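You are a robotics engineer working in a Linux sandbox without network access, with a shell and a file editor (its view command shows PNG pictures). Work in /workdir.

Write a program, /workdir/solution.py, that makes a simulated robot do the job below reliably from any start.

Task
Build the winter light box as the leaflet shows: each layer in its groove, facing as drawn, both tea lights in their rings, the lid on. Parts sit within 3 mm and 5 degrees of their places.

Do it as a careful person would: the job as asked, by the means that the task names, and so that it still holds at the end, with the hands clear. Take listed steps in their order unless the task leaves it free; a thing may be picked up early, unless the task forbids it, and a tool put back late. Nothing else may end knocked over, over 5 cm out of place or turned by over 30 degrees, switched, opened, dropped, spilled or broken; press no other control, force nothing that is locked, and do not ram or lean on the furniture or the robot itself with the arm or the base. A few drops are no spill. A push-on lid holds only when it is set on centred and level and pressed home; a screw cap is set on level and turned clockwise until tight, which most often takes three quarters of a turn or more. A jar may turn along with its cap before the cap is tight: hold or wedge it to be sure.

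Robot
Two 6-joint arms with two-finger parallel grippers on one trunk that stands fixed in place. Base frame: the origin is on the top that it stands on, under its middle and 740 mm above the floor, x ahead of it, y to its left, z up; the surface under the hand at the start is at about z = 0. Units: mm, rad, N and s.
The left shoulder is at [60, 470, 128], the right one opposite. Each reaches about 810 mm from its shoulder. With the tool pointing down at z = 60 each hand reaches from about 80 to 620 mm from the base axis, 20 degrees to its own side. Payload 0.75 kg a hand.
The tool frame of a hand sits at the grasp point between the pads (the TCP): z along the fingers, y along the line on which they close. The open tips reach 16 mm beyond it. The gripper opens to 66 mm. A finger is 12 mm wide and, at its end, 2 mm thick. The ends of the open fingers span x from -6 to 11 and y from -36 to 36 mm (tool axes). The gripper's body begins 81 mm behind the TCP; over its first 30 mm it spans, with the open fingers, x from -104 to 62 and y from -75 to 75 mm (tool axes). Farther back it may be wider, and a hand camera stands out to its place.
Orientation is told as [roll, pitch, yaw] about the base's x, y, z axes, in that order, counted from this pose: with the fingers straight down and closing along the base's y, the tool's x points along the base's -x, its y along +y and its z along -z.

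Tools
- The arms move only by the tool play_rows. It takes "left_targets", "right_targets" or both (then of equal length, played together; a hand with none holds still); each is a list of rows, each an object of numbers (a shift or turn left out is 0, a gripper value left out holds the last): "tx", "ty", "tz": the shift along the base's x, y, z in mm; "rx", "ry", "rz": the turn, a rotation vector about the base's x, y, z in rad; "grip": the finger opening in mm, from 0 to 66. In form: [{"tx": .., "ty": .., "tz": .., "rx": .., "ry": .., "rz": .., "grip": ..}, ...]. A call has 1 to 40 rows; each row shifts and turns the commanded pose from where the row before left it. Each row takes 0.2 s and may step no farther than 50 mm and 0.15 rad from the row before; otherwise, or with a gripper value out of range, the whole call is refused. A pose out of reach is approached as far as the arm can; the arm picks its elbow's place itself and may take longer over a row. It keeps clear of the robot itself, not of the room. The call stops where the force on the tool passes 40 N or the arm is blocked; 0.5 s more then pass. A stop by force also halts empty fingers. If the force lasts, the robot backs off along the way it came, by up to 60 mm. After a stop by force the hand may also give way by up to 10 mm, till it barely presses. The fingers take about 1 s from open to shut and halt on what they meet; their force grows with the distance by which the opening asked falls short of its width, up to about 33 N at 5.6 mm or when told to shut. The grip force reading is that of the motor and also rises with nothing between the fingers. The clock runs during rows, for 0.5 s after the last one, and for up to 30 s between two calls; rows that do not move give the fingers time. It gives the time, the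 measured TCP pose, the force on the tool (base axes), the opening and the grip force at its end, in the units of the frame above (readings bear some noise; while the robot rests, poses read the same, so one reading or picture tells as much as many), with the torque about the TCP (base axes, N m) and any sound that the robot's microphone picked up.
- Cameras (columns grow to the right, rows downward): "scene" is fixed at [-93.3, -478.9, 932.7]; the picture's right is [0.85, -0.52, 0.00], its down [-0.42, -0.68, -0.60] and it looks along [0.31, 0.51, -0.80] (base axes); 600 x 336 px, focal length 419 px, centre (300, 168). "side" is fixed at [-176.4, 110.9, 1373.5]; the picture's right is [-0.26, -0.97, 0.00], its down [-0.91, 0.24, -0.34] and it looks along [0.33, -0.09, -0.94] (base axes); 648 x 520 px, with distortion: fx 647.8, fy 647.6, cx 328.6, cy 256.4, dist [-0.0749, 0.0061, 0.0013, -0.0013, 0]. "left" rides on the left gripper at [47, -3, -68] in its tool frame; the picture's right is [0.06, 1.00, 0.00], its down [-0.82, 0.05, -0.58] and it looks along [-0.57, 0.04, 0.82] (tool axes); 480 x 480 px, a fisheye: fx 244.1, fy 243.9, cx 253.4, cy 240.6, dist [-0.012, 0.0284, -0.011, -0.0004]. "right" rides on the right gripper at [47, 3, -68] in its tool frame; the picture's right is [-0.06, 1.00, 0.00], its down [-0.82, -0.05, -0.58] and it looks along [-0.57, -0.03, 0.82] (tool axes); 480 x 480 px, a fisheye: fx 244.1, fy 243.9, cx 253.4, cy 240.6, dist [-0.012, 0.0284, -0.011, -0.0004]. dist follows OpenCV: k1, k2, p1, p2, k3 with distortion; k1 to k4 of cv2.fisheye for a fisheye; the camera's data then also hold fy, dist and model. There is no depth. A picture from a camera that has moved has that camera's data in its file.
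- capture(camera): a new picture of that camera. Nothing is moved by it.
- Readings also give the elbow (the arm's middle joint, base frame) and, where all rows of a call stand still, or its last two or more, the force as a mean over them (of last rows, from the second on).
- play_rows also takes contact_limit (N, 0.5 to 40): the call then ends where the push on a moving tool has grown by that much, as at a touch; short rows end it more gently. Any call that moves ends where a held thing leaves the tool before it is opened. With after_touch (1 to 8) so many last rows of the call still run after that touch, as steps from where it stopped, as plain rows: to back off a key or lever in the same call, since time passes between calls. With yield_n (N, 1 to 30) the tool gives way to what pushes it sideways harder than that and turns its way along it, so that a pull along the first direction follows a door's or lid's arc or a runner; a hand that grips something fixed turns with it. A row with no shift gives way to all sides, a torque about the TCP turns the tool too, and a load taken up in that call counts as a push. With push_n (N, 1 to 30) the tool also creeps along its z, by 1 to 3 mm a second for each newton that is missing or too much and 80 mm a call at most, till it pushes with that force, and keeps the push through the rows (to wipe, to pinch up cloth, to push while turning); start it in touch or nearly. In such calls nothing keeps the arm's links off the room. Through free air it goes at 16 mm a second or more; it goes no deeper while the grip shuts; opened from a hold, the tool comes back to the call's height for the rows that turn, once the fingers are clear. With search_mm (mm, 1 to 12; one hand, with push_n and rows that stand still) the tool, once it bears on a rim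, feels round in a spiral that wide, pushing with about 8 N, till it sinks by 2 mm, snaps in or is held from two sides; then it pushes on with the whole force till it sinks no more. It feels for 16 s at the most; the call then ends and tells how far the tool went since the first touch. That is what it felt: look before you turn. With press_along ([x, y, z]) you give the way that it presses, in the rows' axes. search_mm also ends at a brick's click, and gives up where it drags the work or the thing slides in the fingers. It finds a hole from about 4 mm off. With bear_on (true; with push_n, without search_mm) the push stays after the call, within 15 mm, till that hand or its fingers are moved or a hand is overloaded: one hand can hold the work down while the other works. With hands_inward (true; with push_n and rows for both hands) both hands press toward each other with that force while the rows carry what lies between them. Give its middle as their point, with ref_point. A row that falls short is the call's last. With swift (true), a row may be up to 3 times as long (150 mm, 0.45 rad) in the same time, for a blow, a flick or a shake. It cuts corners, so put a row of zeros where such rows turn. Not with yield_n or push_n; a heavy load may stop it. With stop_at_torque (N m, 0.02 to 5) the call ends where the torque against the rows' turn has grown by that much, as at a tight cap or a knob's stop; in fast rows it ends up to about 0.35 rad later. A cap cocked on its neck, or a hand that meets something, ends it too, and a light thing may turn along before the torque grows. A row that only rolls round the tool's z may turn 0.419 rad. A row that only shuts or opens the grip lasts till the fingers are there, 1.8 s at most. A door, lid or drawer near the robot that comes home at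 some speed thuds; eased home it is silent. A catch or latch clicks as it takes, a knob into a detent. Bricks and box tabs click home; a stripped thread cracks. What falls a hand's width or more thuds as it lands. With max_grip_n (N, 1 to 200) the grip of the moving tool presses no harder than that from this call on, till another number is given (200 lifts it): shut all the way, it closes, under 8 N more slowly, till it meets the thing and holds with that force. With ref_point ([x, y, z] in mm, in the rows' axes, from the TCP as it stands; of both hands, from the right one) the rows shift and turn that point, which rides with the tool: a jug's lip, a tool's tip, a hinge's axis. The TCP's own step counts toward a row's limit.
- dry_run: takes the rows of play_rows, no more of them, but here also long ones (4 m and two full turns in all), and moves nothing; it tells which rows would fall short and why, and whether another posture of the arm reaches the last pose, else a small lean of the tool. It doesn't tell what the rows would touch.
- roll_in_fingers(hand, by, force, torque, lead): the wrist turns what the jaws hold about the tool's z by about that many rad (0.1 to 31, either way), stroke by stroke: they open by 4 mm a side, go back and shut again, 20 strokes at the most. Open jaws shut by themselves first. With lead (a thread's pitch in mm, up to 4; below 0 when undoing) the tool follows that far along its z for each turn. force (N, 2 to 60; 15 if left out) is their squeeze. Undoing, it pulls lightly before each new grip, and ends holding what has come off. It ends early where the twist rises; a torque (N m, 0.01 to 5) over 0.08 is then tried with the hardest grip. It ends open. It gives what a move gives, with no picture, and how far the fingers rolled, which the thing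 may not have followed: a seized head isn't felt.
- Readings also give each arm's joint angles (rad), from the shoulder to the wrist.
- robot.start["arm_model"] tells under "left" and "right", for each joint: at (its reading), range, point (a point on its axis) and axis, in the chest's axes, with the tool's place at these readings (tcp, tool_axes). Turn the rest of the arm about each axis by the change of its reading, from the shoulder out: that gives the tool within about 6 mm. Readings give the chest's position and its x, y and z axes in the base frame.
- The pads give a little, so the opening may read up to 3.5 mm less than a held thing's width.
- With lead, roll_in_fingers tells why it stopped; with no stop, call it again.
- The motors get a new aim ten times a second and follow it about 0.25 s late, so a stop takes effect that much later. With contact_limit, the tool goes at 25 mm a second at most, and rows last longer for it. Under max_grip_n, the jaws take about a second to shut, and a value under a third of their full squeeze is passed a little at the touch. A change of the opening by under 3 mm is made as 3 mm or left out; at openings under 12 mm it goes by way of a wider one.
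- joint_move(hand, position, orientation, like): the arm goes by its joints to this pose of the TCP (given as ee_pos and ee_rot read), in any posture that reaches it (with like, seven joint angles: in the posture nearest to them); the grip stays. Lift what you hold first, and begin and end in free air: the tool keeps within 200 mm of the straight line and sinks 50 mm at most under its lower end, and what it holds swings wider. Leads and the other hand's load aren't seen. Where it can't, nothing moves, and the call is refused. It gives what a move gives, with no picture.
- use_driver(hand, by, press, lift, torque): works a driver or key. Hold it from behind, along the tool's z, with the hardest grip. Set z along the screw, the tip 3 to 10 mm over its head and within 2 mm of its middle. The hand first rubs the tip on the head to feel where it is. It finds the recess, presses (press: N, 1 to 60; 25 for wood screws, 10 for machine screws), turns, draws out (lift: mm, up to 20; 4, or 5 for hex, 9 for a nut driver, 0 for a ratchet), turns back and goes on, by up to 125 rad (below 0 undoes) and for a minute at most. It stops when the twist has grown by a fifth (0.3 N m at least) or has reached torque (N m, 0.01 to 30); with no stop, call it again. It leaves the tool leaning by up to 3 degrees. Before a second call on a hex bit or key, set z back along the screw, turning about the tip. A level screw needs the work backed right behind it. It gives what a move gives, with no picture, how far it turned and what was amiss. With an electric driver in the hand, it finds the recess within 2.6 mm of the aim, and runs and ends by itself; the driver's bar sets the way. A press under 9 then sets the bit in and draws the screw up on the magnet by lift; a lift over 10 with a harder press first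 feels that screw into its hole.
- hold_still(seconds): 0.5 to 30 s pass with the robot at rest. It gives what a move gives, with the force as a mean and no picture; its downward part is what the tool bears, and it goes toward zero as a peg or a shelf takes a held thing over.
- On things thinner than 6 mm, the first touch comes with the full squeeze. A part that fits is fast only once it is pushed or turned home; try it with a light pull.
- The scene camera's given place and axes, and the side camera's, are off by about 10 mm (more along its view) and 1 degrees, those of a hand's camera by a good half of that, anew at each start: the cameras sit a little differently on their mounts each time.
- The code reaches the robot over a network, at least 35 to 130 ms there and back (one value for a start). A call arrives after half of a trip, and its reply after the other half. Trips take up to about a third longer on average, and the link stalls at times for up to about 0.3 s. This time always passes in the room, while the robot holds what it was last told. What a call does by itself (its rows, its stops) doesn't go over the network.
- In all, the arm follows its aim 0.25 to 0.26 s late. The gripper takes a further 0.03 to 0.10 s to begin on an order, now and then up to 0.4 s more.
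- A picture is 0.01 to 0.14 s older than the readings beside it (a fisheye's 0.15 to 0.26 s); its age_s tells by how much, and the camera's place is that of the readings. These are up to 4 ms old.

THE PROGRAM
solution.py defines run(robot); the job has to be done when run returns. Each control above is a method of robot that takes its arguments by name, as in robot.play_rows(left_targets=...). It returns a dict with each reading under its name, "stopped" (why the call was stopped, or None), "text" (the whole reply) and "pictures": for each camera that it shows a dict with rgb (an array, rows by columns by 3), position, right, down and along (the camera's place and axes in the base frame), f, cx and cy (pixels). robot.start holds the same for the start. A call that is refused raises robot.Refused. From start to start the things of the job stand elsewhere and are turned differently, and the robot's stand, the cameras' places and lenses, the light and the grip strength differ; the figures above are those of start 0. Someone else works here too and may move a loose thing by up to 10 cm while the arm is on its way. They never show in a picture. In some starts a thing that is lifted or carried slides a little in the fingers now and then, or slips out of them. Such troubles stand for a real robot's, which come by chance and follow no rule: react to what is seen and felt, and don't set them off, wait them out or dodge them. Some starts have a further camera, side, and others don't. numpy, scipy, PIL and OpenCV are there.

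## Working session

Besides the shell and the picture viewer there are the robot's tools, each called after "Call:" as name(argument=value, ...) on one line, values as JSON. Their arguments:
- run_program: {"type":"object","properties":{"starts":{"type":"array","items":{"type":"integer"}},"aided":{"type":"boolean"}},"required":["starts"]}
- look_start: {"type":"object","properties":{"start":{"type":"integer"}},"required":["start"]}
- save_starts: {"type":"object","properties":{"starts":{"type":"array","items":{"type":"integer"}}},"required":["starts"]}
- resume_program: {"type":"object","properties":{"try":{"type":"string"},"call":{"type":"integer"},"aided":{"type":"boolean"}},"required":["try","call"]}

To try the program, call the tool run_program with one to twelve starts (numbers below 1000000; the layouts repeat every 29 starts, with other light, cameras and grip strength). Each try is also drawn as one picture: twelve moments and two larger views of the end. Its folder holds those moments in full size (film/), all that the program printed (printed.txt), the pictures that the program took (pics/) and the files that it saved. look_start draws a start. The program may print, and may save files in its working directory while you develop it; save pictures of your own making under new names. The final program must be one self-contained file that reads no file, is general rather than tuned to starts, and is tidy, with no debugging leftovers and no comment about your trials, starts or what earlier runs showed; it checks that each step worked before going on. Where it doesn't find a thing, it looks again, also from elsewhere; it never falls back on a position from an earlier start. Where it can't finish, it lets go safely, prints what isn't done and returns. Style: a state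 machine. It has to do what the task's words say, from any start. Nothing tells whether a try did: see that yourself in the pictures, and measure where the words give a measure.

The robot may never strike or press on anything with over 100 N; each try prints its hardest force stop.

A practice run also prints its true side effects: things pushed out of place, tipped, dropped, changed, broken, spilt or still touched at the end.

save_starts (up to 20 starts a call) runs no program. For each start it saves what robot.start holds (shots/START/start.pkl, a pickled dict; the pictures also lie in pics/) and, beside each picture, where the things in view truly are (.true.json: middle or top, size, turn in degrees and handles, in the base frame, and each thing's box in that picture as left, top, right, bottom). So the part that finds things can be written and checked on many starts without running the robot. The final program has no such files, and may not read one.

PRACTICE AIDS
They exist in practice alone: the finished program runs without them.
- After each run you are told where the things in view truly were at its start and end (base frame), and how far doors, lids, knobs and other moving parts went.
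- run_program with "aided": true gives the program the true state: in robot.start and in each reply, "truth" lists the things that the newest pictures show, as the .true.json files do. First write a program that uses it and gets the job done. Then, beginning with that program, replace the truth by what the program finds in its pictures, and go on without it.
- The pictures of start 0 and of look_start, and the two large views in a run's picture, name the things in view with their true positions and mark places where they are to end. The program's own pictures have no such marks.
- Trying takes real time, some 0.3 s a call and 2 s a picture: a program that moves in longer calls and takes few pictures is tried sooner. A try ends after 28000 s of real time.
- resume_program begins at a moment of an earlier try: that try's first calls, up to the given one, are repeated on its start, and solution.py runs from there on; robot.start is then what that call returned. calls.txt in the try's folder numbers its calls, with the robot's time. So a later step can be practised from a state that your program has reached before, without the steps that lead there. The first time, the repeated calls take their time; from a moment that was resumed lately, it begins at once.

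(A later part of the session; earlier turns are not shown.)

```bash
cd /workdir && cat src/50_arm.py src/60_parts.py
```

```text
# ---------------------------------------------------------------------------
# Moving an arm
# ---------------------------------------------------------------------------
JOINT_READING_NOISE = 0.0006
SAG = np.array([0.0, 0.0028, 0.0028, 0.004, 0.004, 0.0])
FRICTION = np.array([0.004, 0.002, 0.003, 0.002, 0.002, 0.002])
FRICTION_UNDER_LOAD = np.array([0.0, 0.0012, 0.001, 0.0, 0.0, 0.0])
BRISK, CALM, GENTLE = 34.0, 14.0, 4.0
WIDE_OPEN, EMPTY = 66.0, 0.7


class Calibration:
    """Learns from pictures how far the true tool lies from the one that is read.

    A Gaussian process: offsets of the joints and of the shoulder, give under the arm's weight,
    and a rest that varies smoothly with the posture."""
    JOINTS = np.array([0.015, 0.02, 0.02, 0.04, 0.04, 0.04])
    BASE = np.array([8.0, 8.0, 3.0, 0.005, 0.005, 0.02])
    REST = spread(1.3, 0.2)

    def __init__(self):
        self.samples = []
        self.last_miss = np.zeros(6)

    def features(self, posture):
        slopes, back = posture.slopes(), posture.tool[:3, :3].T
        lever = np.cross(np.eye(3), posture.tool[:3, 3] - 250 * X).T
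        base = np.block([[back, back @ lever], [np.zeros((3, 3)), back]])
        return np.hstack([slopes * self.JOINTS, slopes * posture.weight_torques() * 0.002, base * self.BASE])

    def nearness(self, q, width=0.55):
        return np.exp(-0.5 * (((self.q - q) / width) ** 2).sum(-1))

    def reading_noise(self, posture):
        slopes = posture.slopes() * JOINT_READING_NOISE
        return slopes @ slopes.T + spread(0.2, 0.03)

    def learn(self, posture, T, cov):
        error = offset(posture.tool, T)
        self.samples = [s for s in self.samples if np.abs(s[0] - posture.q).max() > 0.04][-59:]
        self.samples.append((posture.q, error, self.features(posture), cov + self.reading_noise(posture)))
        self.q, errors, features, noise = map(np.array, zip(*self.samples))
        self.F = np.vstack(features)
        self.K = np.linalg.inv(self.F @ self.F.T + np.kron(self.nearness(self.q[:, None]), self.REST) + block_diag(*noise))
        self.weights = self.K @ errors.ravel()
        self.last_miss = np.zeros(6)
        self.last_miss = error - self.error(posture)

    def error(self, posture):
        if not self.samples:
            return np.zeros(6)
        return (self.features(posture) @ (self.F.T @ self.weights)
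                + self.REST @ (self.nearness(posture.q) @ self.weights.reshape(-1, 6))
                + self.last_miss * self.nearness(posture.q, 0.25)[-1])

    def doubt(self, posture):
        F = self.features(posture)
        cov = F @ F.T + self.REST
        if self.samples:
            shared = F @ self.F.T + np.kron(self.nearness(posture.q), self.REST)
            cov = cov - shared @ self.K @ shared.T
        return 1.5 * cov + self.reading_noise(posture) + spread(0.8, 0.15)


class Arm:
    """One arm with its hand and camera. Poses given to it are true poses, not readings."""

    def __init__(self, robot, name):
        self.robot, self.name, self.side = robot, name, 1 if name == "left" else -1
        self.calibration = Calibration()
        self.hand = Node(np.eye(4), shape=HAND)
        self.partner = self.held = None
        self.read(robot.start)
        self.aim, self.slack = self.posture.q, np.zeros(6)
        self.lens = Picture(robot.start["pictures"][name])
        self.mount = self.stated_mount = inverse(self.hand.T) @ self.lens.stated

    def read(self, reply):
        self.posture = Posture(self.side, np.array(reply[self.name + "_joint angles"])[JOINT_READINGS])
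        self.opening = reply[self.name + "_opening"]
        self.hand.T = self.tool_at(self.posture)

    def tool_at(self, posture):
        return nudged(posture.tool, self.calibration.error(posture))

    def joints_for(self, T, margin=0.0):
        """The joint readings at which the tool is truly at T, or None."""
        error = self.calibration.error(self.posture)
        for passes in (2, 1, 0):
            q = joints_for(self.side, T @ inverse(nudged(np.eye(4), error)), 0.0 if passes else margin)
            if q is None or not passes:
                return q
            error = self.calibration.error(Posture(self.side, q))

    def play(self, rows, **options):
        for first in range(0, len(rows), 40):
            reply = self.robot.play_rows(**{self.name + "_targets": rows[first:first + 40]}, **options)
            self.read(reply)
            self.partner.read(reply)
            if reply["stopped"]:
                self.aim, self.slack = self.posture.q, np.zeros(6)
                raise Setback(f"the {self.name} arm stopped: {reply['stopped']}")

    def command_for(self, q, slack):
        """The command that holds the joints at q against their weight, and their friction."""
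        load = Posture(self.side, q).weight_torques()
        friction = FRICTION + FRICTION_UNDER_LOAD * np.abs(load)
        return Posture(self.side, q - SAG * load + friction * slack).tool, friction

    def follow(self, path, pace, **options):
        """Moves along a list of joint angles, easing in and out, at most `pace` mm a row.

        The slack tells where each joint stands in the band that its friction leaves it."""
        path = np.vstack([self.posture.q, path])
        tools = [Posture(self.side, q).tool for q in path]
        way = np.cumsum([0.0] + [effort(a, b) + 1e-6 for a, b in zip(tools, tools[1:])])
        time = np.linspace(0, 1, math.ceil(1.5 * way[-1] / pace) + 2)[1:]
        lag = self.aim - path[0]
        lag -= np.clip(lag, -1.5 * JOINT_READING_NOISE, 1.5 * JOINT_READING_NOISE)
        slack = np.clip(self.slack + lag / self.command_for(path[0], 0)[1], -1, 1)
        rows, last, command = [], path[0], self.command_for(path[0], slack)[0]
        for at in way[-1] * time * time * (3 - 2 * time):
            q = np.array([np.interp(at, way, joint) for joint in path.T])
            slack, last = np.clip(slack + (q - last) / 0.0004, -1, 1), q
            before, command = command, self.command_for(q, slack)[0]
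            step = np.r_[command[:3, 3] - before[:3, 3], turn_vector(command[:3, :3] @ before[:3, :3].T)]
            parts = math.ceil(effort(before, command) / 36 + 1e-6)
            rows += [dict(zip(("tx", "ty", "tz", "rx", "ry", "rz"), (step / parts).tolist()))] * parts
        self.aim, self.slack = last, slack
        self.play(rows + [{}], **options)
        if effort(self.posture.tool, tools[-1]) > 25:
            raise Setback(f"the {self.name} arm fell short")

    def swing(self, q):
        self.follow(np.linspace(self.posture.q, q, 16)[1:], BRISK)

    def line_to(self, T):
        """The joint angles along the straight line to T, or None if the arm cannot follow it."""
        count = math.ceil(effort(self.hand.T, T) / 12 + 1e-6)
        delta = offset(self.hand.T, T)
        path = [self.joints_for(nudged(self.hand.T, delta * (i + 1) / count)) for i in range(count)]
        if any(q is None for q in path) or np.abs(np.diff([self.posture.q] + path, axis=0)).max() > 0.5:
            return None
        return path

    def glide(self, T, pace=CALM, **options):
        """Moves the tool to T in a straight line."""
        path = self.line_to(T)
        if path is None:
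            raise Setback(f"the {self.name} arm cannot reach there")
        self.follow(path, pace, **options)

    def settle(self, T, within):
        """Glides to T, and again while the readings show that the tool is not there."""
        for _ in range(4):
            self.glide(T, CALM if effort(self.hand.T, T) > 20 else GENTLE)
            if math.dist(self.hand.T[:3, 3], T[:3, 3]) < within:
                break

    def rise(self, height, pace=CALM):
        """Goes straight up by this much, or as far as the arm can."""
        for step in np.arange(height, 1, -10):
            path = self.line_to(raised(self.hand.T, step))
            if path:
                self.follow(path, pace)
                break

    def grip(self, opening):
        if abs(opening - self.opening) > 1:
            self.play([{"grip": float(opening)}, {}, {}])

    def capture(self):
        return Picture(self.robot.capture(camera=self.name)["pictures"][self.name])

    def find_mount(self):
        """Finds where the camera really sits from how it sees the fingers, half and wide open."""
        mount = Node(self.stated_mount, spread(5, 0.6))
        views = []
        for opening in (24.0, WIDE_OPEN):
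            self.grip(opening)
            views.append((Node(np.eye(4), picture=self.capture(), parent=mount),
                          Node(np.eye(4), shape=finger_shape(self.opening))))
        search(mount, [Sighting(*view) for view in views])
        sightings = [Sighting(*view) for view in views]
        refine([mount], sightings, [self.stated_mount])
        if support(sightings, [fingers for _, fingers in views]) < 0.6:
            raise Setback(f"the {self.name} camera does not show its fingers")
        self.mount = mount.T

    def eye(self):
        """Takes a picture, with the fingers masked out, as a node that rides on the hand."""
        picture = self.capture()
        mask = np.zeros_like(picture.usable)
        for hull in finger_hulls(self.opening):
            uv = picture.project(apply(inverse(self.mount), hull))
            cv2.fillConvexPoly(mask, cv2.convexHull(np.rint(uv).astype(np.int32)), 1)
        picture.usable[cv2.dilate(mask, np.ones((5, 5), np.uint8)) > 0] = 0
        self.hand.cov = self.calibration.doubt(self.posture)
        if self.opening > WIDE_OPEN - 5:
            self.lens = picture
        return Node(self.mount, picture=picture, parent=self.hand)

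    def limbs(self, posture):
        """The hand, the upper arm and the forearm in this posture."""
        joints, across = posture.joints, posture.axes[1]
        return [Node(self.tool_at(posture), shape=HAND)] + [
            Node(pose(a, np.c_[np.cross(across, unit(b - a)), across, unit(b - a)]), shape=LINK)
            for a, b in ((joints[1], joints[2]), (joints[2], joints[4]))]

    def bulk(self, posture):
        """The limbs and a box around the fingers."""
        fingers = np.vstack(finger_hulls(self.opening))
        return self.limbs(posture) + [Node(self.tool_at(posture), shape=boxes_shape((fingers.min(0), fingers.max(0))))]
# ---------------------------------------------------------------------------
# The parts: how each kind is held and how it goes into its place
# ---------------------------------------------------------------------------
PINCH = np.array([2.5, 0.0, 12.0])
TABLE_X, TABLE_Y = (0, 560), (-600, 600)


def grasp_at(point, yaw, tilt):
    """The tool's pose, in a part's frame, that has the point between the ends of the pads."""
    axes = tool_axes(yaw, tilt)
    return pose(point - axes @ PINCH, axes)


class Stage:
    """A pose relative to the seat, and how nearly (x, y, z) the part must hold it.

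    In a guided stage the seat leads the part, so only the hand is watched."""

    def __init__(self, T, within, guided=False):
        self.T, self.within, self.guided = T, np.array(within, float), guided
        self.snag = 7.0 if guided else max(3.3, within[2] + 1)


class Way:
    """The way to a seat: over it, near it, lined up just short of touching, then in by stages."""

    def __init__(self, over, near, lined_up, *stages):
        self.over, self.near, self.lined_up, self.stages = over, near, lined_up, stages


class Part(Node):
    """A thing to be put into the case. `T` is None while its place is not known."""

    def __init__(self, name, shape, seat):
        super().__init__(None, shape=shape)
        self.name, self.seat = name, pose(seat)

    def miss(self, target):
        """How far the marked points are from where they lie at the target pose, in its axes."""
        return apply(inverse(target) @ self.world, self.marks) - self.marks

    def fills(self, opening):
        """Whether shut fingers that read this opening hold the part."""
        return self.widths[0] < opening < self.widths[1]

    def squared(self):
        """Its pose in the hand once the pads have centred it and squared it up."""
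        axis = self.T[:3, self.main_axis]
        R = turn(np.cross(axis, unit(axis * self.free_ways)))
        return pose((R @ (self.T[:3, 3] - PINCH) + PINCH) * (1, 0, 1), R @ self.T[:3, :3])

    def doubt_in_hand(self):
        tool = inverse(self.T)
        return about(apply(tool, PINCH), tool[:3, :3], self.play_in_hand)


class RoundPart(Part):
    """A part that stands on any flat spot and is taken from above by something round."""
    main_axis, free_ways = 2, (1, 0, 1)
    play_in_hand = spread((2.5, 0.5, 2.5), (2, 3, 2))
    stopovers = [pose(place) for place in grid((-45, 135), range(-160, 161, 80), [BOARD_TOP])]

    def places(self, scene, eye):
        """Where it may be, judging by the colours in a picture."""
        places = grid(np.arange(*TABLE_X, self.search_step), np.arange(*TABLE_Y, self.search_step),
                      np.radians(self.search_turns), [BOARD_TOP / 2])
        return sweep(eye, self.shape, places, scene.blockers(eye.parent) + [scene.leaflet], 4)

    def has_colour(self, scene):
        return scene.colour_of(self, self.shape.patches[0][0], [self.colour, "board", "wood"]) == self.colour

    def way_down(self):
        return Way(pose(self.lift * Z), pose(20 * Z), Stage(pose(8 * Z), (4, 4, 4)), Stage(pose(), (4, 4, 2)))


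class Light(RoundPart):
    colour, marks = "white", np.zeros((1, 3))
    search_step, search_turns = 4, [0]
    widths, open_width, release_width = (32.0, 40.0), 54.0, 47.0
    hover, lift, turns = 45.0, 45.0, range(-180, 180, 15)
    doubt = spread((4, 4, 3), (7, 7, 0.01))

    def __init__(self, name, ring):
        super().__init__(name, LIGHT, (*ring, SEAT_LEVEL))

    def grasps(self, side):
        return [(grasp_at(13.5 * Z, yaw, tilt), 0.06 * abs(tilt))
                for yaw in range(-180, 180, 15) for tilt in (-12, 0, 12, 22, 32)]

    def way_in(self, side):
        return Way(pose(105 * Z), pose(24 * Z), Stage(pose(7.5 * Z), (0.7, 0.7, 1.8)), Stage(pose(0.3 * Z), (2, 2, 1.6)))

    def sits_at(self, seat):
        error = inverse(seat) @ self.world
        return np.hypot(*error[:2, 3]) < 2.2 and abs(error[2, 3]) < 1.8 and tilt_of(error) < math.radians(4)


class Lid(RoundPart):
    colour, marks = "scarlet", grid((-50, 50), (-72, 72), [0])
    search_step, search_turns = 8, range(0, 180, 15)
    widths, open_width, release_width = (15.0, 24.0), 46.0, 40.0
    hover, lift, turns = 42.0, 40.0, (0, 180)
    doubt = spread((4, 4, 3), (3, 3, 5))

    def __init__(self):
        super().__init__("lid", LID, LID_SEAT)

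    def grasps(self, side):
        return [(grasp_at(25.5 * Z, yaw, tilt), 0.06 * abs(tilt - 10))
                for yaw in range(-180, 180, 15) for tilt in (0, 10, 20, 30, 40)]

    def way_in(self, side):
        return Way(pose(42 * Z), pose(26 * Z), Stage(pose(13.5 * Z), (0.8, 0.8, 2)),
                   Stage(pose(5 * Z), (2, 2, 2.5)), Stage(pose(-0.5 * Z), (2, 2, 2)))

    def sits_at(self, seat):
        return min(np.abs(self.miss(seat @ flat_pose(0, 0, yaw))).max() for yaw in (0, math.pi)) < 2.2


class Layer(Part):
    main_axis, free_ways = 0, (0, 1, 0)
    play_in_hand = spread((2.5, 0.3, 2.5), (0.5, 3, 0.5))
    stopovers = []
    marks = np.array([[0.0, 63.0, -46.0], [0.0, -63.0, -46.0], [0.0, 0.0, 20.0]])
    widths, open_width, release_width = (EMPTY, 5.0), 32.0, 8.0
    hover, lift, turns = 36.0, 112.0, (0,)
    doubt = about(-40 * Z, np.eye(3), spread((0.6, 2.5, 1.0), (0.7, 2, 0.6)))

    def __init__(self, colour, groove):
        super().__init__(colour + " layer", LAYER, (groove, 0, SEAT_LEVEL + 46))
        self.colour = colour

    def places(self, scene, eye):
        return [scene.kit.T @ pose((x, y, BOARD_TOP + 46)) for x, y in STANDS]

    def has_colour(self, scene):
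        return scene.colour_of(self, grid([0], range(-58, 59, 4), [46]), LAYER_ORDER + ["board"]) == self.colour

    def grasps(self, side):
        return [(grasp_at(np.array([0, 28 * side, 41]), -90 * side, tilt), 0.1 * abs(tilt - 28))
                for tilt in (10, 20, 28, 36, 44)]

    def way_in(self, side):
        """The near corner goes first and finds its groove, then the far one; then the layer levels out."""
        def at(out, depth, slant):
            corner = np.array([0, 63 * side, -46])
            place = corner + (0, (out - 63) * side, CASE_TOP - SEAT_LEVEL - depth)
            axes = turn(X * math.radians(-slant * side))
            return pose(place - axes @ corner, axes)

        return Way(at(62, -26, 4), at(62, -13, 4), Stage(at(62, -3.5, 4), (1.3, 1.5, 2.2)),
                   Stage(at(63.2, 5.5, 4), (1.4, 1.3, 2.2)), Stage(at(63.6, 15, 4), (2, 2.2, 3)),
                   Stage(at(63, 30, 0), (1.6, 2, 3)), Stage(at(63, 62, 0), (2, 2, 3), guided=True),
                   Stage(at(63, 92.5, 0), (2.5, 2.5, 2), guided=True))

    def way_down(self):
        """Back into a stand."""
        return Way(pose(self.lift * Z), pose(32 * Z), Stage(pose(20 * Z), (0.7, 3, 2)), Stage(pose(Z), (2, 4, 2.5)))

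    def sits_at(self, seat):
        return np.abs(self.miss(seat)).max() < 2.5
```

```bash
cd /workdir && cat src/70_scene.py src/75_plan.py
```

```text
# ---------------------------------------------------------------------------
# What stands where
# ---------------------------------------------------------------------------
CERTAIN, SURE, LIKELY = 0.68, 0.56, 0.4


class Scene:
    """The poses of the kit, the case, the parts and the hands, kept up to date from pictures."""
    CASE_DOUBT = spread((1.5, 1.5, 0.1), (0.12, 0.12, 0.8))
    TURNS = np.radians(np.arange(-30, 31, 6))

    def __init__(self, arms):
        self.arms = arms
        self.kit = Node(None, shape=KIT)
        self.case = Node(np.eye(4), self.CASE_DOUBT, CASE, parent=self.kit)
        self.leaflet = Node(LEAFLET_POSE, shape=LEAFLET, parent=self.kit)
        self.trunk = Node(np.eye(4), shape=TRUNK)
        self.lights = [Light("left tea light", RINGS[0]), Light("right tea light", RINGS[1])]
        self.layers = [Layer(colour, x) for colour, x in zip(LAYER_ORDER, GROOVES)]
        self.lid = Lid()
        self.parts = self.lights + self.layers + [self.lid]
        self.eyes, self.seen = [], []

    def things(self):
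        return [] if self.kit.T is None else [self.kit, self.case] + [p for p in self.parts if p.T is not None]

    def blockers(self, hand):
        """All that may stand in the view of this hand's camera."""
        return self.things() + [n for arm in self.arms if arm.hand is not hand for n in arm.limbs(arm.posture)]

    def sightings(self, eyes, things):
        blockers = [self.blockers(eye.parent) for eye in eyes]
        return [Sighting(eye, thing, others) for eye, others in zip(eyes, blockers) for thing in things]

    def fit(self, node, doubt, eyes, things):
        """Fits one pose, the others held fixed, and returns how well the pictures bear it out."""
        node.cov, prior = doubt, [node.T]
        search(node, self.sightings(eyes, things))
        refine([node], self.sightings(eyes, things), prior, (2.5, 1.5, 1.0))
        sightings = self.sightings(eyes, things)
        refine([node], sightings, prior, (1.0, 0.7))
        return support(sightings, things)

    def locate_kit(self):
        """Finds the kit afresh in a picture of each hand. The hands' places then tell where it stands."""
        self.eyes = eyes = [arm.eye() for arm in self.arms]
        places = grid(np.arange(90, 451, 10), np.arange(-250, 251, 10), self.TURNS, [0])
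        read, in_kit = [arm.posture.tool for arm in self.arms], []
        for eye, hand in zip(eyes, read):
            eye.parent.T = hand
            for self.kit.T in list(sweep(eye, KIT, places, [], 3)):
                eye.parent.T = hand
                if self.fit(eye.parent, spread(12, 2.5), [eye], [self.kit, self.case]) >= SURE:
                    in_kit.append(inverse(self.kit.T) @ eye.parent.T)
                    break
        self.kit.T = None
        if len(in_kit) < 2:
            raise Setback("the kit is not found")
        (a, b), (c, d) = ([complex(*T[:2, 3]) for T in hands] for hands in (read, in_kit))
        yaw = np.angle((a - b) / (c - d))
        origin = (a + b - np.exp(1j * yaw) * (c + d)) / 2
        self.kit.T = flat_pose(origin.real, origin.imag, yaw)
        for arm, T in zip(self.arms, in_kit):
            arm.calibration, arm.hand.T = Calibration(), self.kit.T @ T
            arm.calibration.learn(arm.posture, arm.hand.T, spread(1, 0.2))

    def locate_case(self):
        """Finds the case in the last pictures after it has been moved; returns whether it was found."""
        before = self.case.T
        places = grid(np.arange(-130, 131, 6), np.arange(-130, 131, 6), self.TURNS, [0])
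        places[:, :3] += (*self.case.world[:2, 3], yaw_of(self.case.world))
        for T in [T for eye in self.eyes for T in sweep(eye, CASE, places, [], 2)]:
            self.case.T = inverse(self.kit.T) @ T
            if self.fit(self.case, 16 * self.CASE_DOUBT, self.eyes, [self.case]) >= SURE:
                return True
        self.case.T = before
        return False

    def gone(self, things, sightings, points):
        """Whether so many points of these things should show, and too few of them do."""
        return sum(len(s.hit) for s in sightings if s.thing in things) >= points and support(sightings, things) < LIKELY

    def look(self, arms, part=None, doubt=None):
        """Takes a picture with each of these arms and fits their hands, the case and the part.

        Returns the share of the part's edges that were seen where they now are thought to be."""
        self.eyes = eyes = [arm.eye() for arm in arms]
        steady = [t for t in self.things() if t is not part and self.kit in t.chain()]
        self.case.T = flat_pose(*self.case.T[:2, 3], yaw_of(self.case.T))
        priors = {node: node.T for node in [arm.hand for arm in arms] + [self.case]}

        def polish(things, widths):
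            self.case.cov, self.seen = self.CASE_DOUBT, self.sightings(eyes, things)
            return refine(list(priors), self.seen, list(priors.values()), widths)

        for eye in eyes:
            search(eye.parent, self.sightings([eye], steady))
        search(self.case, self.sightings(eyes, [t for t in steady if self.case in t.chain()]), FINE_SEARCH)
        polish(steady, (2.5, 1.5, 1.0))
        if self.gone([self.case], self.seen, 80) and self.locate_case():
            priors[self.case] = self.case.T
        if part:
            priors[part], fits = part.T, []
            for wider in (1, 12):
                part.T = priors[part]
                fits.append((self.fit(part, wider * doubt, eyes, [part]) - 0.1 * len(fits), part.T, part.cov))
                if fits[-1][0] >= SURE:
                    break
            _, part.T, part.cov = max(fits, key=lambda fit: fit[0])
        cov = polish(steady + [part] * bool(part), (1.3, 1.0, 0.7, 0.7))
        for i, (arm, eye) in enumerate(zip(arms, eyes)):
            if self.gone(steady, [s for s in self.seen if s.camera is eye], 80):
                for node, T in priors.items():
                    node.T = T
                raise Setback(f"the {arm.name} camera does not show the kit where it should be")
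            arm.calibration.learn(arm.posture, arm.hand.T, cov[6 * i:6 * i + 6, 6 * i:6 * i + 6])
        return support(self.seen, [part])

    def colour_of(self, part, points, colours):
        """Which of the colours these points of a part have in the last pictures."""
        tints = []
        for eye in self.eyes:
            keep, uv = in_view(eye, part, points, self.blockers(eye.parent))
            tints.extend(eye.picture.lookup(eye.picture.tints, uv[keep]))
        return max(colours, key=lambda c: likeness(np.array(tints), c).mean()) if len(tints) >= 5 else None

    def find(self, part):
        """Looks for a loose part in the last pictures; returns whether it was found."""
        part.T, part.parent = None, self.kit
        taken = [p.world[:3, 3] for p in self.parts if p.T is not None and type(p) is type(part)]
        for T in [T for eye in self.eyes for T in part.places(self, eye)] + [self.case.world @ part.seat]:
            part.T = inverse(self.kit.T) @ T
            if (all(math.dist(T[:3, 3], p) > 20 for p in taken)
                    and self.fit(part, part.doubt, self.eyes, [part]) >= CERTAIN and part.has_colour(self)
                    and all(math.dist(part.world[:3, 3], p) > 30 for p in taken)):
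                return True
        part.T = None
        return False

    def find_loose_parts(self):
        """Looks for the parts whose place is not known, or which the last pictures show to be gone."""
        for part in self.parts:
            if part.T is None or part.parent is self.kit and self.gone([part], self.seen, 60):
                self.find(part)

    def pair_lights(self):
        """Gives the left ring to the loose light that stands farther left."""
        left, right = self.lights
        if all(light.T is not None and light.parent is self.kit for light in self.lights) and left.T[1, 3] < right.T[1, 3]:
            left.T, right.T = right.T, left.T

    def seated(self, part):
        """Whether the part is in its seat; from then on it goes with the case."""
        if part.T is not None and part.parent is self.kit and part.sits_at(self.case.world @ part.seat):
            part.T, part.parent = part.seat, self.case
        return part.parent is self.case
# ---------------------------------------------------------------------------
# Choosing grasps, routes and places to watch from
# ---------------------------------------------------------------------------
class Obstacles:
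    """All that one arm has to keep clear of; `tools` are the poses that the other hand will take."""

    def __init__(self, scene, arm, ignore=None, tools=None):
        other = arm.partner
        joints = [other.posture.q] if tools is None else [other.joints_for(tool) for tool in tools]
        nodes = [scene.trunk] + [n for q in joints if q is not None for n in other.bulk(Posture(other.side, q))]
        nodes += [t for t in scene.things() if t is not ignore and t is not arm.held]
        nodes += [scene.leaflet] if scene.things() else []
        into = np.array([inverse(n.world) for n in nodes for _ in n.shape.boxes])
        boxes = np.vstack([n.shape.boxes for n in nodes])
        self.axes = into[:, :3, :3].reshape(-1, 3).T
        self.shift = (into[:, :3, 3] - boxes.mean(1)).ravel()
        self.half = (boxes[:, 1] - boxes[:, 0]) / 2
        self.arm = arm

    def distances(self, points):
        gaps = np.abs(points @ self.axes + self.shift).reshape(len(points), -1, 3) - self.half
        return np.linalg.norm(np.maximum(gaps, 0), axis=2).min(1)

    def clearance(self, posture, tool, body):
        """The room that is left around the forearm and the body (points that ride on the tool)."""
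        hand = apply(tool, body)
        forearm = np.linspace(posture.joints[2], posture.joints[4], 9)
        distances = self.distances(np.vstack([forearm, hand]))
        above_table = np.minimum(hand[:len(HAND.points), 2].min() - BOARD_TOP, hand[:, 2].min() + 12)
        return min(distances[:9].min() - 40, distances[9:].min(), above_table)

    def cost(self, tools, body, room=1.0):
        """How awkward these poses of the tool are; infinite if one is out of reach or too tight."""
        total = 0.0
        for tool in tools:
            q = self.arm.joints_for(tool, 0.06)
            if q is None or q[4] < 0.3:
                return math.inf
            posture = Posture(self.arm.side, q)
            clearance = self.clearance(posture, tool, body)
            if clearance < room or math.dist(posture.joints[4][:2], posture.joints[0][:2]) < 125:
                return math.inf
            total += (40 / min(clearance, 22) + 10 * max(0.0, 0.95 - q[2]) + 10 * max(0.0, q[2] - 2.7)
                      + 0.7 * abs(q[3]) + 0.4 * abs(q[5]))
        return total / len(tools)


def hand_points(opening, held=None):
    """Points on the hand, its fingers and what they hold, in the tool's axes."""
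    return np.vstack([HAND.points, *finger_hulls(opening)] + ([apply(held.T, held.shape.points[::4])] if held else []))


class Plan:
    """Which arm takes a part, how it holds it, and by which way it brings it to a seat in `frame`."""

    def __init__(self, cost, arm=None, grasp=None, opening=None, frame=None, seat=None, way=None):
        self.cost, self.arm, self.grasp, self.opening = cost, arm, grasp, opening
        self.frame, self.seat, self.way = frame, seat, way
        self.setbacks = 0

    def target(self, T):
        return self.frame.world @ self.seat @ T


class Planner:
    """Chooses how the arms go about the work without touching anything else."""

    def __init__(self, scene):
        self.scene = scene

    def transfer(self, part, start, frame, seat, opening, failed):
        """The best plan to bring the part from `start` to a seat in the frame."""
        open_body, shut_body = hand_points(opening), hand_points(part.release_width - 4)
        best = Plan(math.inf)
        for arm in self.scene.arms:
            obstacles, known, picks = Obstacles(self.scene, arm, part, tools=[]), {}, []
            way = part.way_in(arm.side) if frame is self.scene.case else part.way_down()
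            for grasp, cost in part.grasps(arm.side):
                cost += sum(3 for plan in failed if plan.arm is arm and effort(plan.grasp, grasp) < 30)
                picks.append((cost + obstacles.cost([start @ grasp, raised(start @ grasp, part.lift)], open_body), grasp))
            for pick_cost, grasp in sorted(picks, key=lambda pick: pick[0]):
                for yaw in part.turns if pick_cost < best.cost else ():
                    turned = seat @ flat_pose(0, 0, math.radians(yaw))
                    tools = [frame.world @ turned @ T @ grasp for T in (np.eye(4), way.near, way.over)]
                    key = np.rint(tools[0] * 50).astype(int).tobytes()
                    if key not in known:
                        known[key] = obstacles.cost(tools, shut_body)
                    if pick_cost + known[key] < best.cost:
                        best = Plan(pick_cost + known[key], arm, grasp, opening, frame, turned, way)
        return best

    def plan(self, part, failed):
        """A plan to bring the part to its seat or, failing that, to a free spot from where it can go on."""
        scene = self.scene
        for opening in (part.open_width, part.release_width + 1):
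            plan = self.transfer(part, part.world, scene.case, part.seat, opening, failed)
            if plan.arm:
                return plan
        obstacles = Obstacles(scene, scene.arms[0], part, tools=[])
        for spot in part.stopovers:
            there = scene.kit.world @ spot
            if (obstacles.distances(apply(there, part.shape.points)).min() > 8
                    and self.transfer(part, there, scene.case, part.seat, part.open_width, []).arm):
                plan = self.transfer(part, part.world, scene.kit, spot, part.open_width, failed)
                if plan.arm:
                    return plan
        raise Setback(f"there is no way to take the {part.name} to its place")

    def travel(self, arm, tool):
        """Brings the tool to a pose by the clearest of a few routes, lower or higher."""
        start, goal = arm.posture.q, arm.joints_for(tool)
        if goal is None:
            raise Setback(f"the {arm.name} arm cannot reach there")
        if np.abs(goal - start).max() < 0.015:
            return
        obstacles, body = Obstacles(self.scene, arm), hand_points(arm.opening, arm.held)

        def above(q, height):
            higher = joints_for(arm.side, raised(Posture(arm.side, q).tool, height), 0.08)
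            return q - np.array([0, height / 450, 0, 0, 0, 0]) if higher is None else higher

        def leg_cost(a, b, touch_cost=1e5):
            count = math.ceil(np.abs((b - a) * (500, 500, 400, 250, 250, 120)).max() / 18)
            postures = [Posture(arm.side, q) for q in np.linspace(a, b, count + 1)[1:]]
            clearances = np.array([obstacles.clearance(p, arm.tool_at(p), body) for p in postures])
            return count + (np.maximum(30 - clearances, 0) ** 2).sum() / 10 + touch_cost * (clearances < 1).sum()

        heights = (0, 50, 110, 180)
        ups = [(above(start, h), leg_cost(start, above(start, h), 1e3)) for h in heights]
        downs = [(above(goal, h), leg_cost(above(goal, h), goal)) for h in heights]
        least, route = 1e5, None
        for (up, up_cost), (down, down_cost) in sorted([(u, d) for u in ups for d in downs], key=lambda r: r[0][1] + r[1][1]):
            if up_cost + down_cost < least and (cost := up_cost + down_cost + leg_cost(up, down)) < least:
                least, route = cost, (up, down, goal)
        if route is None:
            raise Setback(f"no clear route for the {arm.name} arm")
        for q in route:
            if np.abs(q - start).max() > 0.005:
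                arm.swing(q)
                start = q

    def park(self, arm):
        rest = pose((290, 430 * arm.side, 270), tool_axes(0, 0))
        if effort(arm.hand.T, rest) > 40:
            self.travel(arm, rest)

    def watch_pose(self, worker, tools):
        """The pose from which the other hand's camera adds most to what the worker's own camera tells."""
        scene, part, watcher = self.scene, worker.held, worker.partner
        obstacles, body = Obstacles(scene, watcher, tools=tools), hand_points(WIDE_OPEN)
        focus = apply(part.world, part.marks).mean(0) - 15 * Z
        thing = Node(part.world, shape=part.shape)

        def information(arm, tool):
            eye = Node(tool @ arm.mount, picture=arm.lens)
            others = [n for n in scene.blockers(arm.hand) if n is not part] + [thing]
            total = block_diag(np.linalg.inv(spread(3, 0.5)), np.zeros((6, 6)))
            for seen in (thing, scene.case):
                _, normal, J = Sighting(eye, seen, others).linearise([eye, thing])
                rows = np.einsum("ni,nij->nj", normal, J)
                total += rows.T @ rows / 4
            return total[6:, 6:] - total[6:, :6] @ np.linalg.solve(total[:6, :6], total[:6, 6:])

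        known = information(worker, worker.hand.T) / 4 + np.linalg.inv(spread(4, 3))
        slopes = point_slopes(thing, apply(thing.T, part.marks))
        least, best = math.inf, None
        for yaw, tilt, distance in grid(range(-180, 180, 20), (25, 40, 55), (170, 215, 265)):
            axes = tool_axes(yaw, tilt)
            tool = pose(focus - axes @ (watcher.mount[:3, 3] + distance * unit(np.array([-0.12, 0, 1]))), axes)
            awkward = obstacles.cost([tool], body, room=28)
            if awkward < 8:
                cov = np.linalg.inv(known + information(watcher, tool))
                doubt = np.einsum("nij,jk,nik->", slopes, cov, slopes) * (1 + 0.15 * awkward)
                if doubt < least:
                    least, best = doubt, tool
        return best
```

```bash
cd /workdir && cat src/80_machine.py devtail.py build.py
```

```text
# ---------------------------------------------------------------------------
# The state machine
# ---------------------------------------------------------------------------
class State(Enum):
    SURVEY = auto()
    CHOOSE = auto()
    SEEK = auto()
    APPROACH = auto()
    GRASP = auto()
    CARRY = auto()
    ALIGN = auto()
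    INSERT = auto()
    RELEASE = auto()
    CHECK = auto()
    INSPECT = auto()
    RECOVER = auto()
    GIVE_UP = auto()
    DONE = auto()


# Where the left hand looks from, as x, y, z and yaw; the right hand mirrors them.
LOOKOUTS = [(200, 250, 290, -90), (250, 200, 300, 0), (360, 260, 290, -120), (230, 150, 270, -60), (380, 400, 290, -30)]
SETBACKS_PER_PART, SETBACKS_PER_GRASP = 20, 6


def lookout(arm, index):
    x, y, z, yaw = LOOKOUTS[index % len(LOOKOUTS)]
    return pose((x, y * arm.side, z), tool_axes(yaw * arm.side, 0))


class Builder:
    """Takes the parts in the leaflet's order; each state's method returns the next state."""

    def __init__(self, robot):
        left, right = self.arms = [Arm(robot, "left"), Arm(robot, "right")]
        left.partner, right.partner = right, left
        self.scene = Scene(self.arms)
        self.planner = Planner(self.scene)
        self.troubles = (Setback, robot.Refused, np.linalg.LinAlgError)
        self.setbacks = Counter()
        self.part = self.plan = self.origin = None
        self.lookers, self.failed_plans = [], []

    def run(self):
        state = State.SURVEY
        while state is not State.DONE:
            try:
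                state = getattr(self, state.name.lower())()
            except self.troubles as trouble:
                print(f"Setback in {state.name}: {trouble}")
                self.setbacks[self.part] += 1
                state = State.RECOVER if self.setbacks[self.part] < SETBACKS_PER_PART else State.GIVE_UP

    def survey(self):
        """Both hands look down on the table and find the kit and its parts."""
        for arm in self.arms:
            self.planner.travel(arm, lookout(arm, self.setbacks[None]))
            arm.find_mount()
        self.scene.locate_kit()
        self.scene.look(self.arms)
        self.scene.find_loose_parts()
        self.scene.pair_lights()
        return State.CHOOSE

    def choose(self):
        """Picks the first part that is not in its seat."""
        part = next((part for part in self.scene.parts if not self.scene.seated(part)), None)
        if part is not self.part:
            self.part, self.failed_plans = part, []
        self.plan = None
        if part is None:
            return State.INSPECT
        return State.SEEK if part.T is None else State.APPROACH

    def seek(self):
        """Looks for the part from one lookout after another."""
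        for index in range(len(LOOKOUTS)):
            for arm in self.arms:
                with suppress(Setback):
                    self.planner.travel(arm, lookout(arm, index))
                    arm.grip(WIDE_OPEN)
                    self.scene.look([arm])
                    if self.scene.find(self.part):
                        return State.CHOOSE
        print(f"The {self.part.name} is not to be found.")
        return State.GIVE_UP

    def approach(self):
        """Chooses a grasp and brings the open fingers down around the part, looking on the way."""
        part, scene = self.part, self.scene
        self.plan = self.planner.plan(part, self.failed_plans)
        arm, grasp = self.plan.arm, self.plan.grasp
        self.planner.park(arm.partner)
        self.planner.travel(arm, raised(part.world @ grasp, part.hover))
        arm.grip(self.plan.opening)
        for height, leeway, within in ((14, 12, 4.0), (0, 6, 1.3)):
            expected = part.world
            if scene.look([arm], part, part.doubt) < LIKELY or not part.has_colour(scene):
                scene.find(part)
            if part.T is None or np.abs(part.miss(expected)).max() > leeway:
                raise Setback(f"the {part.name} is not where it was")
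            if scene.seated(part):
                return State.CHOOSE
            arm.settle(raised(part.world @ grasp, height), within)
        return State.GRASP

    def grasp(self):
        """Shuts the fingers, lifts the part and sees how it lies in them."""
        part, arm = self.part, self.plan.arm
        arm.grip(0)
        if not part.fills(arm.opening):
            raise Setback(f"the fingers missed the {part.name}")
        self.origin = part.T
        part.T, part.parent, arm.held = inverse(arm.hand.T) @ part.world, arm.hand, part
        arm.rise(part.lift)
        self.lookers = [arm]
        self.watch()
        self.scene.find_loose_parts()
        return State.CARRY

    def carry(self):
        """Brings the part over its seat, and the other hand to where it can watch."""
        arm, way = self.plan.arm, self.plan.way
        self.lookers = [arm]
        self.planner.travel(arm, self.tool_for(way.over))
        self.watch()
        if np.abs(self.miss(way.over)).max() > 12:
            raise Setback(f"the {self.part.name} is not over its seat")
        arm.glide(self.tool_for(way.near))
        place = self.planner.watch_pose(arm, [self.tool_for(T) for T in (way.over, way.near, np.eye(4))])
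        if place is not None:
            self.planner.travel(arm.partner, place)
            arm.partner.grip(WIDE_OPEN)
            self.lookers.append(arm.partner)
        self.watch()
        return State.ALIGN

    def align(self):
        """Corrects until the part hangs squarely just short of its seat."""
        if not any(self.step_to(self.plan.way.lined_up) for _ in range(12)):
            raise Setback(f"the {self.part.name} does not line up")
        return State.INSERT

    def insert(self):
        """Lowers the part stage by stage; it has snagged if it stays too high."""
        for stage in self.plan.way.stages:
            for _ in range(4):
                if self.step_to(stage):
                    break
                if self.miss(stage.T)[:, 2].max() > stage.snag:
                    raise Setback(f"the {self.part.name} has snagged")
        return State.RELEASE

    def release(self):
        """Opens the fingers a little and draws them straight up."""
        part, arm = self.part, self.plan.arm
        arm.grip(part.release_width)
        self.let_go(inverse(self.scene.kit.T) @ part.world)
        arm.rise(14, GENTLE)
        arm.rise(part.hover - 14)
        return State.CHECK

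    def check(self):
        """Looks, from two heights if need be, whether the part has stayed where it was put."""
        part, scene = self.part, self.scene
        put = part.T
        for height in (0, 25):
            self.plan.arm.rise(height)
            part.T = put
            seen = scene.look(self.lookers, part, part.doubt) >= LIKELY
            if seen and (self.plan.frame is scene.kit or scene.seated(part)):
                return State.CHOOSE
        if not seen:
            scene.find(part)
        raise Setback(f"the {part.name} does not sit right")

    def inspect(self):
        """With the hands clear, looks whether all that can be seen is still in its seat."""
        for arm in self.arms:
            self.planner.park(arm)
        for arm in self.arms:
            self.planner.travel(arm, lookout(arm, 0))
            arm.grip(WIDE_OPEN)
        self.scene.look(self.arms)
        for part in self.scene.parts:
            if self.scene.gone([part], self.scene.seen, 40) and not (self.scene.find(part) and self.scene.seated(part)):
                raise Setback(f"the {part.name} has left its seat")
        print("The light box is built.")
        return State.DONE

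    def recover(self):
        """Gets the working hand clear and goes on from the step that suits what it holds."""
        part, plan = self.part, self.plan
        if plan and plan.arm.held and plan.arm.opening < EMPTY:
            self.let_go(None)
        if plan and plan.arm.held:
            plan.setbacks += 1
            if plan.setbacks > 2 * SETBACKS_PER_GRASP:
                return State.GIVE_UP
            plan.arm.rise(-self.miss(plan.way.near)[:, 2].min())
            if plan.setbacks == SETBACKS_PER_GRASP:
                self.failed_plans.append(plan)
                plan.frame, plan.seat, plan.way = self.scene.kit, self.origin, part.way_down()
            return State.ALIGN if len(self.lookers) == 2 and plan.setbacks % 3 else State.CARRY
        if plan:
            self.plan = None
            self.failed_plans.append(plan)
            plan.arm.grip(max(plan.arm.opening, part.release_width))
            plan.arm.rise(part.hover)
        return State.SURVEY if self.scene.kit.T is None or self.setbacks[part] % 8 == 0 else State.CHOOSE

    def give_up(self):
        """Sets down what is held where it came from, gets the hands clear and tells what is left."""
        part = self.part
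        for arm in self.arms:
            if arm.held:
                with suppress(*self.troubles):
                    self.planner.travel(arm, raised(self.scene.kit.T @ self.origin @ inverse(part.T), part.lift))
                with suppress(*self.troubles):
                    lowest = apply(part.world, part.marks)[:, 2].min()
                    arm.glide(raised(arm.hand.T, BOARD_TOP - lowest), GENTLE, contact_limit=8)
                with suppress(*self.troubles):
                    arm.grip(part.release_width)
                    self.let_go(None)
                    arm.rise(part.hover)
            with suppress(*self.troubles):
                self.planner.park(arm)
        left = [part.name for part in self.scene.parts if part.parent is not self.scene.case]
        print("Not done:", ", ".join(left) or "the last look at the box")
        return State.DONE

    def tool_for(self, T):
        """The tool's pose that holds the part at this pose relative to its seat."""
        return self.plan.target(T) @ inverse(self.part.T)

    def miss(self, T):
        return self.part.miss(self.plan.target(T))

    def let_go(self, T):
        """Notes that the part is out of the hand, at this pose in the kit's frame."""
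        self.part.T, self.part.parent, self.plan.arm.held = T, self.scene.kit, None

    def watch(self, guided=False):
        """Measures how the part lies in the hand, and where the hand is."""
        part = self.part
        if self.plan.arm.opening < EMPTY:
            raise Setback(f"the {part.name} has slipped out")
        if guided:
            self.scene.look(self.lookers)
            return
        part.T = before = part.squared()
        if self.scene.look(self.lookers, part, part.doubt_in_hand()) < LIKELY:
            part.T = before
            raise Setback(f"the {part.name} is not seen in the fingers")

    def step_to(self, stage):
        """Moves the part toward a stage; returns whether the pictures then show it there."""
        self.plan.arm.glide(self.tool_for(stage.T), GENTLE)
        self.watch(stage.guided)
        return bool(np.all(np.abs(self.miss(stage.T)) < stage.within))


def run(robot):
    Builder(robot).run()


# ======== development only ========
import pickle, time as _time, traceback, builtins
np.set_printoptions(precision=2, suppress=True, linewidth=220)
DETAIL = []
def note(*a): DETAIL.append(' '.join(map(str, a))); ECHO[0] and builtins.print(*a)
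def print(*a):
    DETAIL.append(' '.join(map(str, a))); builtins.print(f'[{len(REC[0].log)}]', *a)
ECHO, REC, HOOK = [False], [None], [None]
def deg(d): return np.r_[d[:3], np.degrees(d[3:])]
class Recorder:
    def __init__(s, robot):
        s.r = robot; s.start = robot.start; s.Refused = robot.Refused; s.log = []; s.t = 0
    def __getattr__(s, name):
        def call(**kw):
            o = getattr(s.r, name)(**kw)
            keep = dict(o)
            if o.get('pictures'):
                keep['pictures'] = {c: {**p, 'rgb': cv2.imencode('.png', np.asarray(p['rgb'], np.uint8))[1]} for c, p in o['pictures'].items()}
            s.log.append((name, kw, keep)); s.t = o.get('time_s', s.t)
            for line in o['text'].split('\n'):
                if line and not line.startswith(('time_s', 'left_', 'right_', 'chest', 'left joints', 'right joints', 'taken', 'truth')): print('>>', line[:200])
            return o
        return call
def _wrap_look(f):
    def look(self, arms, part=None, doubt=None):
        t0 = _time.process_time(); before = [a.hand.T for a in arms]; pT = part.T if part else None
        try: return f(self, arms, part, doubt)
        finally:
            n = len(REC[0].log)
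            out = f'   look#{n}'
            for arm, e, b in zip(arms, self.eyes, before):
                S = [s for s in self.seen if s.camera is e]
                g = lambda th: '%.2f/%d' % (support(S, th), sum(len(s.hit) for s in S if s.thing in th))
                d = deg(offset(b, arm.hand.T))
                out += f' | {arm.name[0]} {np.linalg.norm(d[:3]):.1f},{np.linalg.norm(d[3:]):.1f} k{g([self.kit])} c{g([self.case])} p{g([part])}'
            c = self.case.T
            out += f' | c {c[0,3]:.1f} {c[1,3]:.1f} {math.degrees(yaw_of(c)):.1f}'
            if part and pT is not None and part.T is not None: out += ' dp ' + ' '.join('%.1f' % v for v in deg(offset(pT, part.T)))
            note(out)
            if HOOK[0]: HOOK[0](self, n, part)
    return look
Scene.look = _wrap_look(Scene.look)
def _wrap_find(f):
    def find(self, part):
        r = f(self, part); note('   find', part.name, r and part.world[:3, 3].round(1)); return r
    return find
Scene.find = _wrap_find(Scene.find)
def _wrap_seated(f):
    def seated(self, part):
        T = part.world if part.T is not None and part.parent is self.kit else None
        r = f(self, part)
        if T is not None:
            d = deg(offset(self.case.world @ part.seat, T))
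            if np.linalg.norm(d[:3]) < 30: note('   SITS', part.name, r, d.round(1))
        return r
    return seated
Scene.seated = _wrap_seated(Scene.seated)
def _wrap_state(name, f):
    def g(self):
        if name != 'choose': note(f'== {name} {self.part.name if self.part else ""} call {len(REC[0].log)} t={REC[0].t} open {[a.opening for a in self.arms]}')
        r = f(self)
        if name == 'approach' and self.plan:
            T = self.plan.target(self.plan.grasp)
            note('   plan', self.plan.arm.name, 'cost %.1f' % self.plan.cost, 'seat', self.plan.seat[:3, 3], 'tool z', T[:3, 2], 'x', T[:3, 0])
        return r
    return g
for _s in State:
    if hasattr(Builder, _s.name.lower()): setattr(Builder, _s.name.lower(), _wrap_state(_s.name.lower(), getattr(Builder, _s.name.lower())))
def _wrap_step(f):
    def step_to(self, stage):
        r = f(self, stage)
        note('      stage z %.1f' % stage.T[2, 3], 'miss', ' '.join(str(v.round(1)) for v in self.miss(stage.T)), 'OK' if r else '')
        return r
    return step_to
Builder.step_to = _wrap_step(Builder.step_to)
_run = run
def run(robot):
    rec = REC[0] = Recorder(robot); ECHO[0] = type(robot).__name__ == 'Replay'
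    try: _run(rec)
    except Exception: print(traceback.format_exc())
    print('cpu %.0f t %.0f' % (_time.process_time(), rec.t))
    if not ECHO[0]:
        pickle.dump((robot.start, rec.log), open('log.pkl', 'wb')); open('detail.txt', 'w').write('\n'.join(DETAIL) + '\n')
import glob,sys
s='\n\n'.join(open(f).read() for f in sorted(glob.glob('/workdir/src/*.py')))
if 'final' not in sys.argv: s+=open('/workdir/devtail.py').read()
for a in sys.argv[1:]:
    if a.endswith('.py'): s+='\n'+open(a).read()
open('/workdir/solution.py','w').write(s);compile(s,'solution.py','exec');print(len(s.split('\n')),'lines')
```

```bash
cd /workdir && cat replay.py tr.py casemove.py t12.py fake.py; ls runs; ls runs/*012* 
```

```text
"""replay.py RUN [own] [show=12,14] : replays the logged replies through the current (or the run's own) solution"""
import sys,glob,pickle,cv2,numpy as np
from mont import mont
def load(run):
    r,_,s=str(run).partition("/");d=glob.glob(f"/workdir/runs/{int(r):03d}_start"+(s or "*"))[0]
    start,log=pickle.load(open(d+'/log.pkl','rb'));return d,start,log
def decode(o):
    o=dict(o)
    if o.get('pictures'): o['pictures']={c:{**p,'rgb':cv2.imdecode(p['rgb'],-1)} for c,p in o['pictures'].items()}
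    return o
class End(BaseException): pass
class Replay:
    replay=True
    class Refused(Exception): pass
    def __init__(s,start,log,stop=None): s.start=start;s.log=log;s.i=0;s.stop=stop or len(log)
    def __getattr__(s,name):
        def call(**kw):
            if s.i>=s.stop: raise End()
            n,k,o=s.log[s.i]
            if n!=name or set(k)-{'max_grip_n'}!=set(kw)-{'max_grip_n'} or k.get('camera')!=kw.get('camera'): print('DIVERGED at',s.i,n,list(k),name,list(kw));raise End()
            s.i+=1;return decode(o)
        return call
def draw(cam,sights,sc=2,crop=None,gain=1.25):
    im=cv2.resize(np.clip(cam.picture.rgb[:,:,::-1]*gain,0,255).astype(np.uint8),None,fx=sc,fy=sc,interpolation=cv2.INTER_CUBIC)
    for s in sights:
        if s.camera is not cam or not len(s.points): continue
        uv,n,_=s.linearise([])
        for (u,v),k in zip((uv+.5)*sc-.5,s.hit): cv2.circle(im,(int(round(u*4)),int(round(v*4))),4,(0,255,0) if k else (255,0,255),-1,cv2.LINE_AA,2)
    if crop: im=im[crop[1]*sc:crop[3]*sc,crop[0]*sc:crop[2]*sc]
    return np.ascontiguousarray(im)
if __name__=='__main__':
    d,start,log=load(sys.argv[1]);opt=dict(a.split('=') for a in sys.argv[2:] if '=' in a)
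    G={'__name__':'sol'};f=d+'/solution.py' if 'own' in sys.argv else '/workdir/solution.py'
    exec(compile(open(f).read(),f,'exec'),G)
    show=[int(v) for v in opt.get('show','').split(',') if v];ims=[]
    def hook(sc,n,part):
        if n in show:
            for e in sc.eyes:
                im=draw(e,sc.seen,2,(0,0,480,400));cv2.putText(im,str(n),(10,30),0,1,(0,255,255),2);ims.append(im)
    G['HOOK'][0]=hook
    try: G['run'](Replay(start,log,max(show) if show else int(opt.get('stop',0))))
    except End: pass
    if ims: mont(ims,2 if len(ims)<=4 else 3,sc=1 if len(ims)<=4 else .66)
"""tr.py RUN/START a b name... : truth of things + hand readings for calls a..b"""
import sys
from replay import *
d,start,log=load(sys.argv[1]);a,b=int(sys.argv[2]),int(sys.argv[3])
for i in range(a,b+1):
    n,k,o=log[i-1]
    if n=='capture': continue
    h='left' if 'left_targets' in k else 'right';rows=k[h+'_targets']
    sh=np.round([sum(r.get(c,0) for r in rows) for c in('tx','ty','tz')],1)
    print(i,h[0],len(rows),'cmd',sh,'pos',o[h+'_ee_pos'],'rot',o[h+'_ee_rot'],'F',o[h+'_contact_force'],'op',o[h+'_opening'],'|',[(t['name'].split()[0],[round(v) for v in t['centre']],t['yaw'],t.get('tilt')) for t in o.get('truth',[]) if any(x in t['name'] for x in sys.argv[4:])])
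"""casemove.py RUN/START : calls at which the true case/board/parts moved (aided runs), with state"""
import sys,re
from replay import *
for run in sys.argv[1:]:
    d,start,log=load(run)
    st=[(int(m.group(2)),m.group(1)) for m in re.finditer(r'== (.*) call (\d+)',open(d+'/detail.txt').read())]
    last={}
    for i,(n,k,o) in enumerate(log,1):
        for t in o.get('truth',[]):
            if t['name'] in('grooved case','beige project board','light box leaflet'):
                v=np.r_[t['centre'],t['yaw']];p=last.setdefault(t['name'],v)
                if np.abs(v-p).max()>2.5:
                    print(run,i,[s for c,s in st if c<i][-1],t['name'].split()[-1],p,'->',v);last[t['name']]=v
"""offline plan feasibility over the layouts"""
from views import *
class Stub:
    def __init__(s,start): s.start=start
def scene(s):
    st=pickle.load(open(f'shots/{s}/start.pkl','rb'))
    arms=[Arm(Stub(st),n) for n in ('left','right')];arms[0].partner,arms[1].partner=arms[1],arms[0]
    sc=Scene(arms);set_truth(sc,s);return sc
if __name__=='__main__':
  for s in range(int(sys.argv[1]),int(sys.argv[2])):
    sc=scene(s);pl=Planner(sc);out='%2d case %s '%(s,sc.kit.T[:2,3].round());t0=time.time()
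    for l in sc.lights:
        out+=' L%s'%l.world[:2,3].astype(int)+str([[round(pl.transfer(a,l,l.world,sc.case,[seat]).cost) if pl.transfer(a,l,l.world,sc.case,[seat]).arm else '-' for seat in l.seats()] for a in sc.arms]).replace("'",'').replace(' ','')
    for l,seat in zip(sc.lights,l.seats()): l.T,l.parent=seat,sc.case
    for p in sc.layers+[sc.lid]:
        c=[pl.transfer(a,p,p.world,sc.case,p.seats()) for a in sc.arms]
        out+=' '+p.name[:2]+'/'.join('%.0f'%x.cost if x.arm else '-' for x in c)
        p.T,p.parent=p.seats()[0],sc.case
    print(out,'%.0fs'%(time.time()-t0))
"""smoke test of the first calls with run 11's pictures is not possible (other order); just import"""
G={};exec(open('solution.py').read(),G);print('ok')
003_start8
004_start0
005_start0
006_start0
007_start0
008_start0
009_start0
009_start2
009_start5
010_start0
011_start0
011_start1
011_start11
011_start12
011_start13
011_start15
011_start3
011_start4
011_start6
011_start7
011_start8
011_start9
012_start0
012_start11
012_start5
runs/012_start0:
calls.txt
detail.txt
film
film.png
log.pkl
pics
printed.txt
solution.py

runs/012_start11:
calls.txt
detail.txt
film
film.png
log.pkl
pics
printed.txt
solution.py

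runs/012_start5:
calls.txt
detail.txt
film
film.png
log.pkl
pics
printed.txt
solution.py
```

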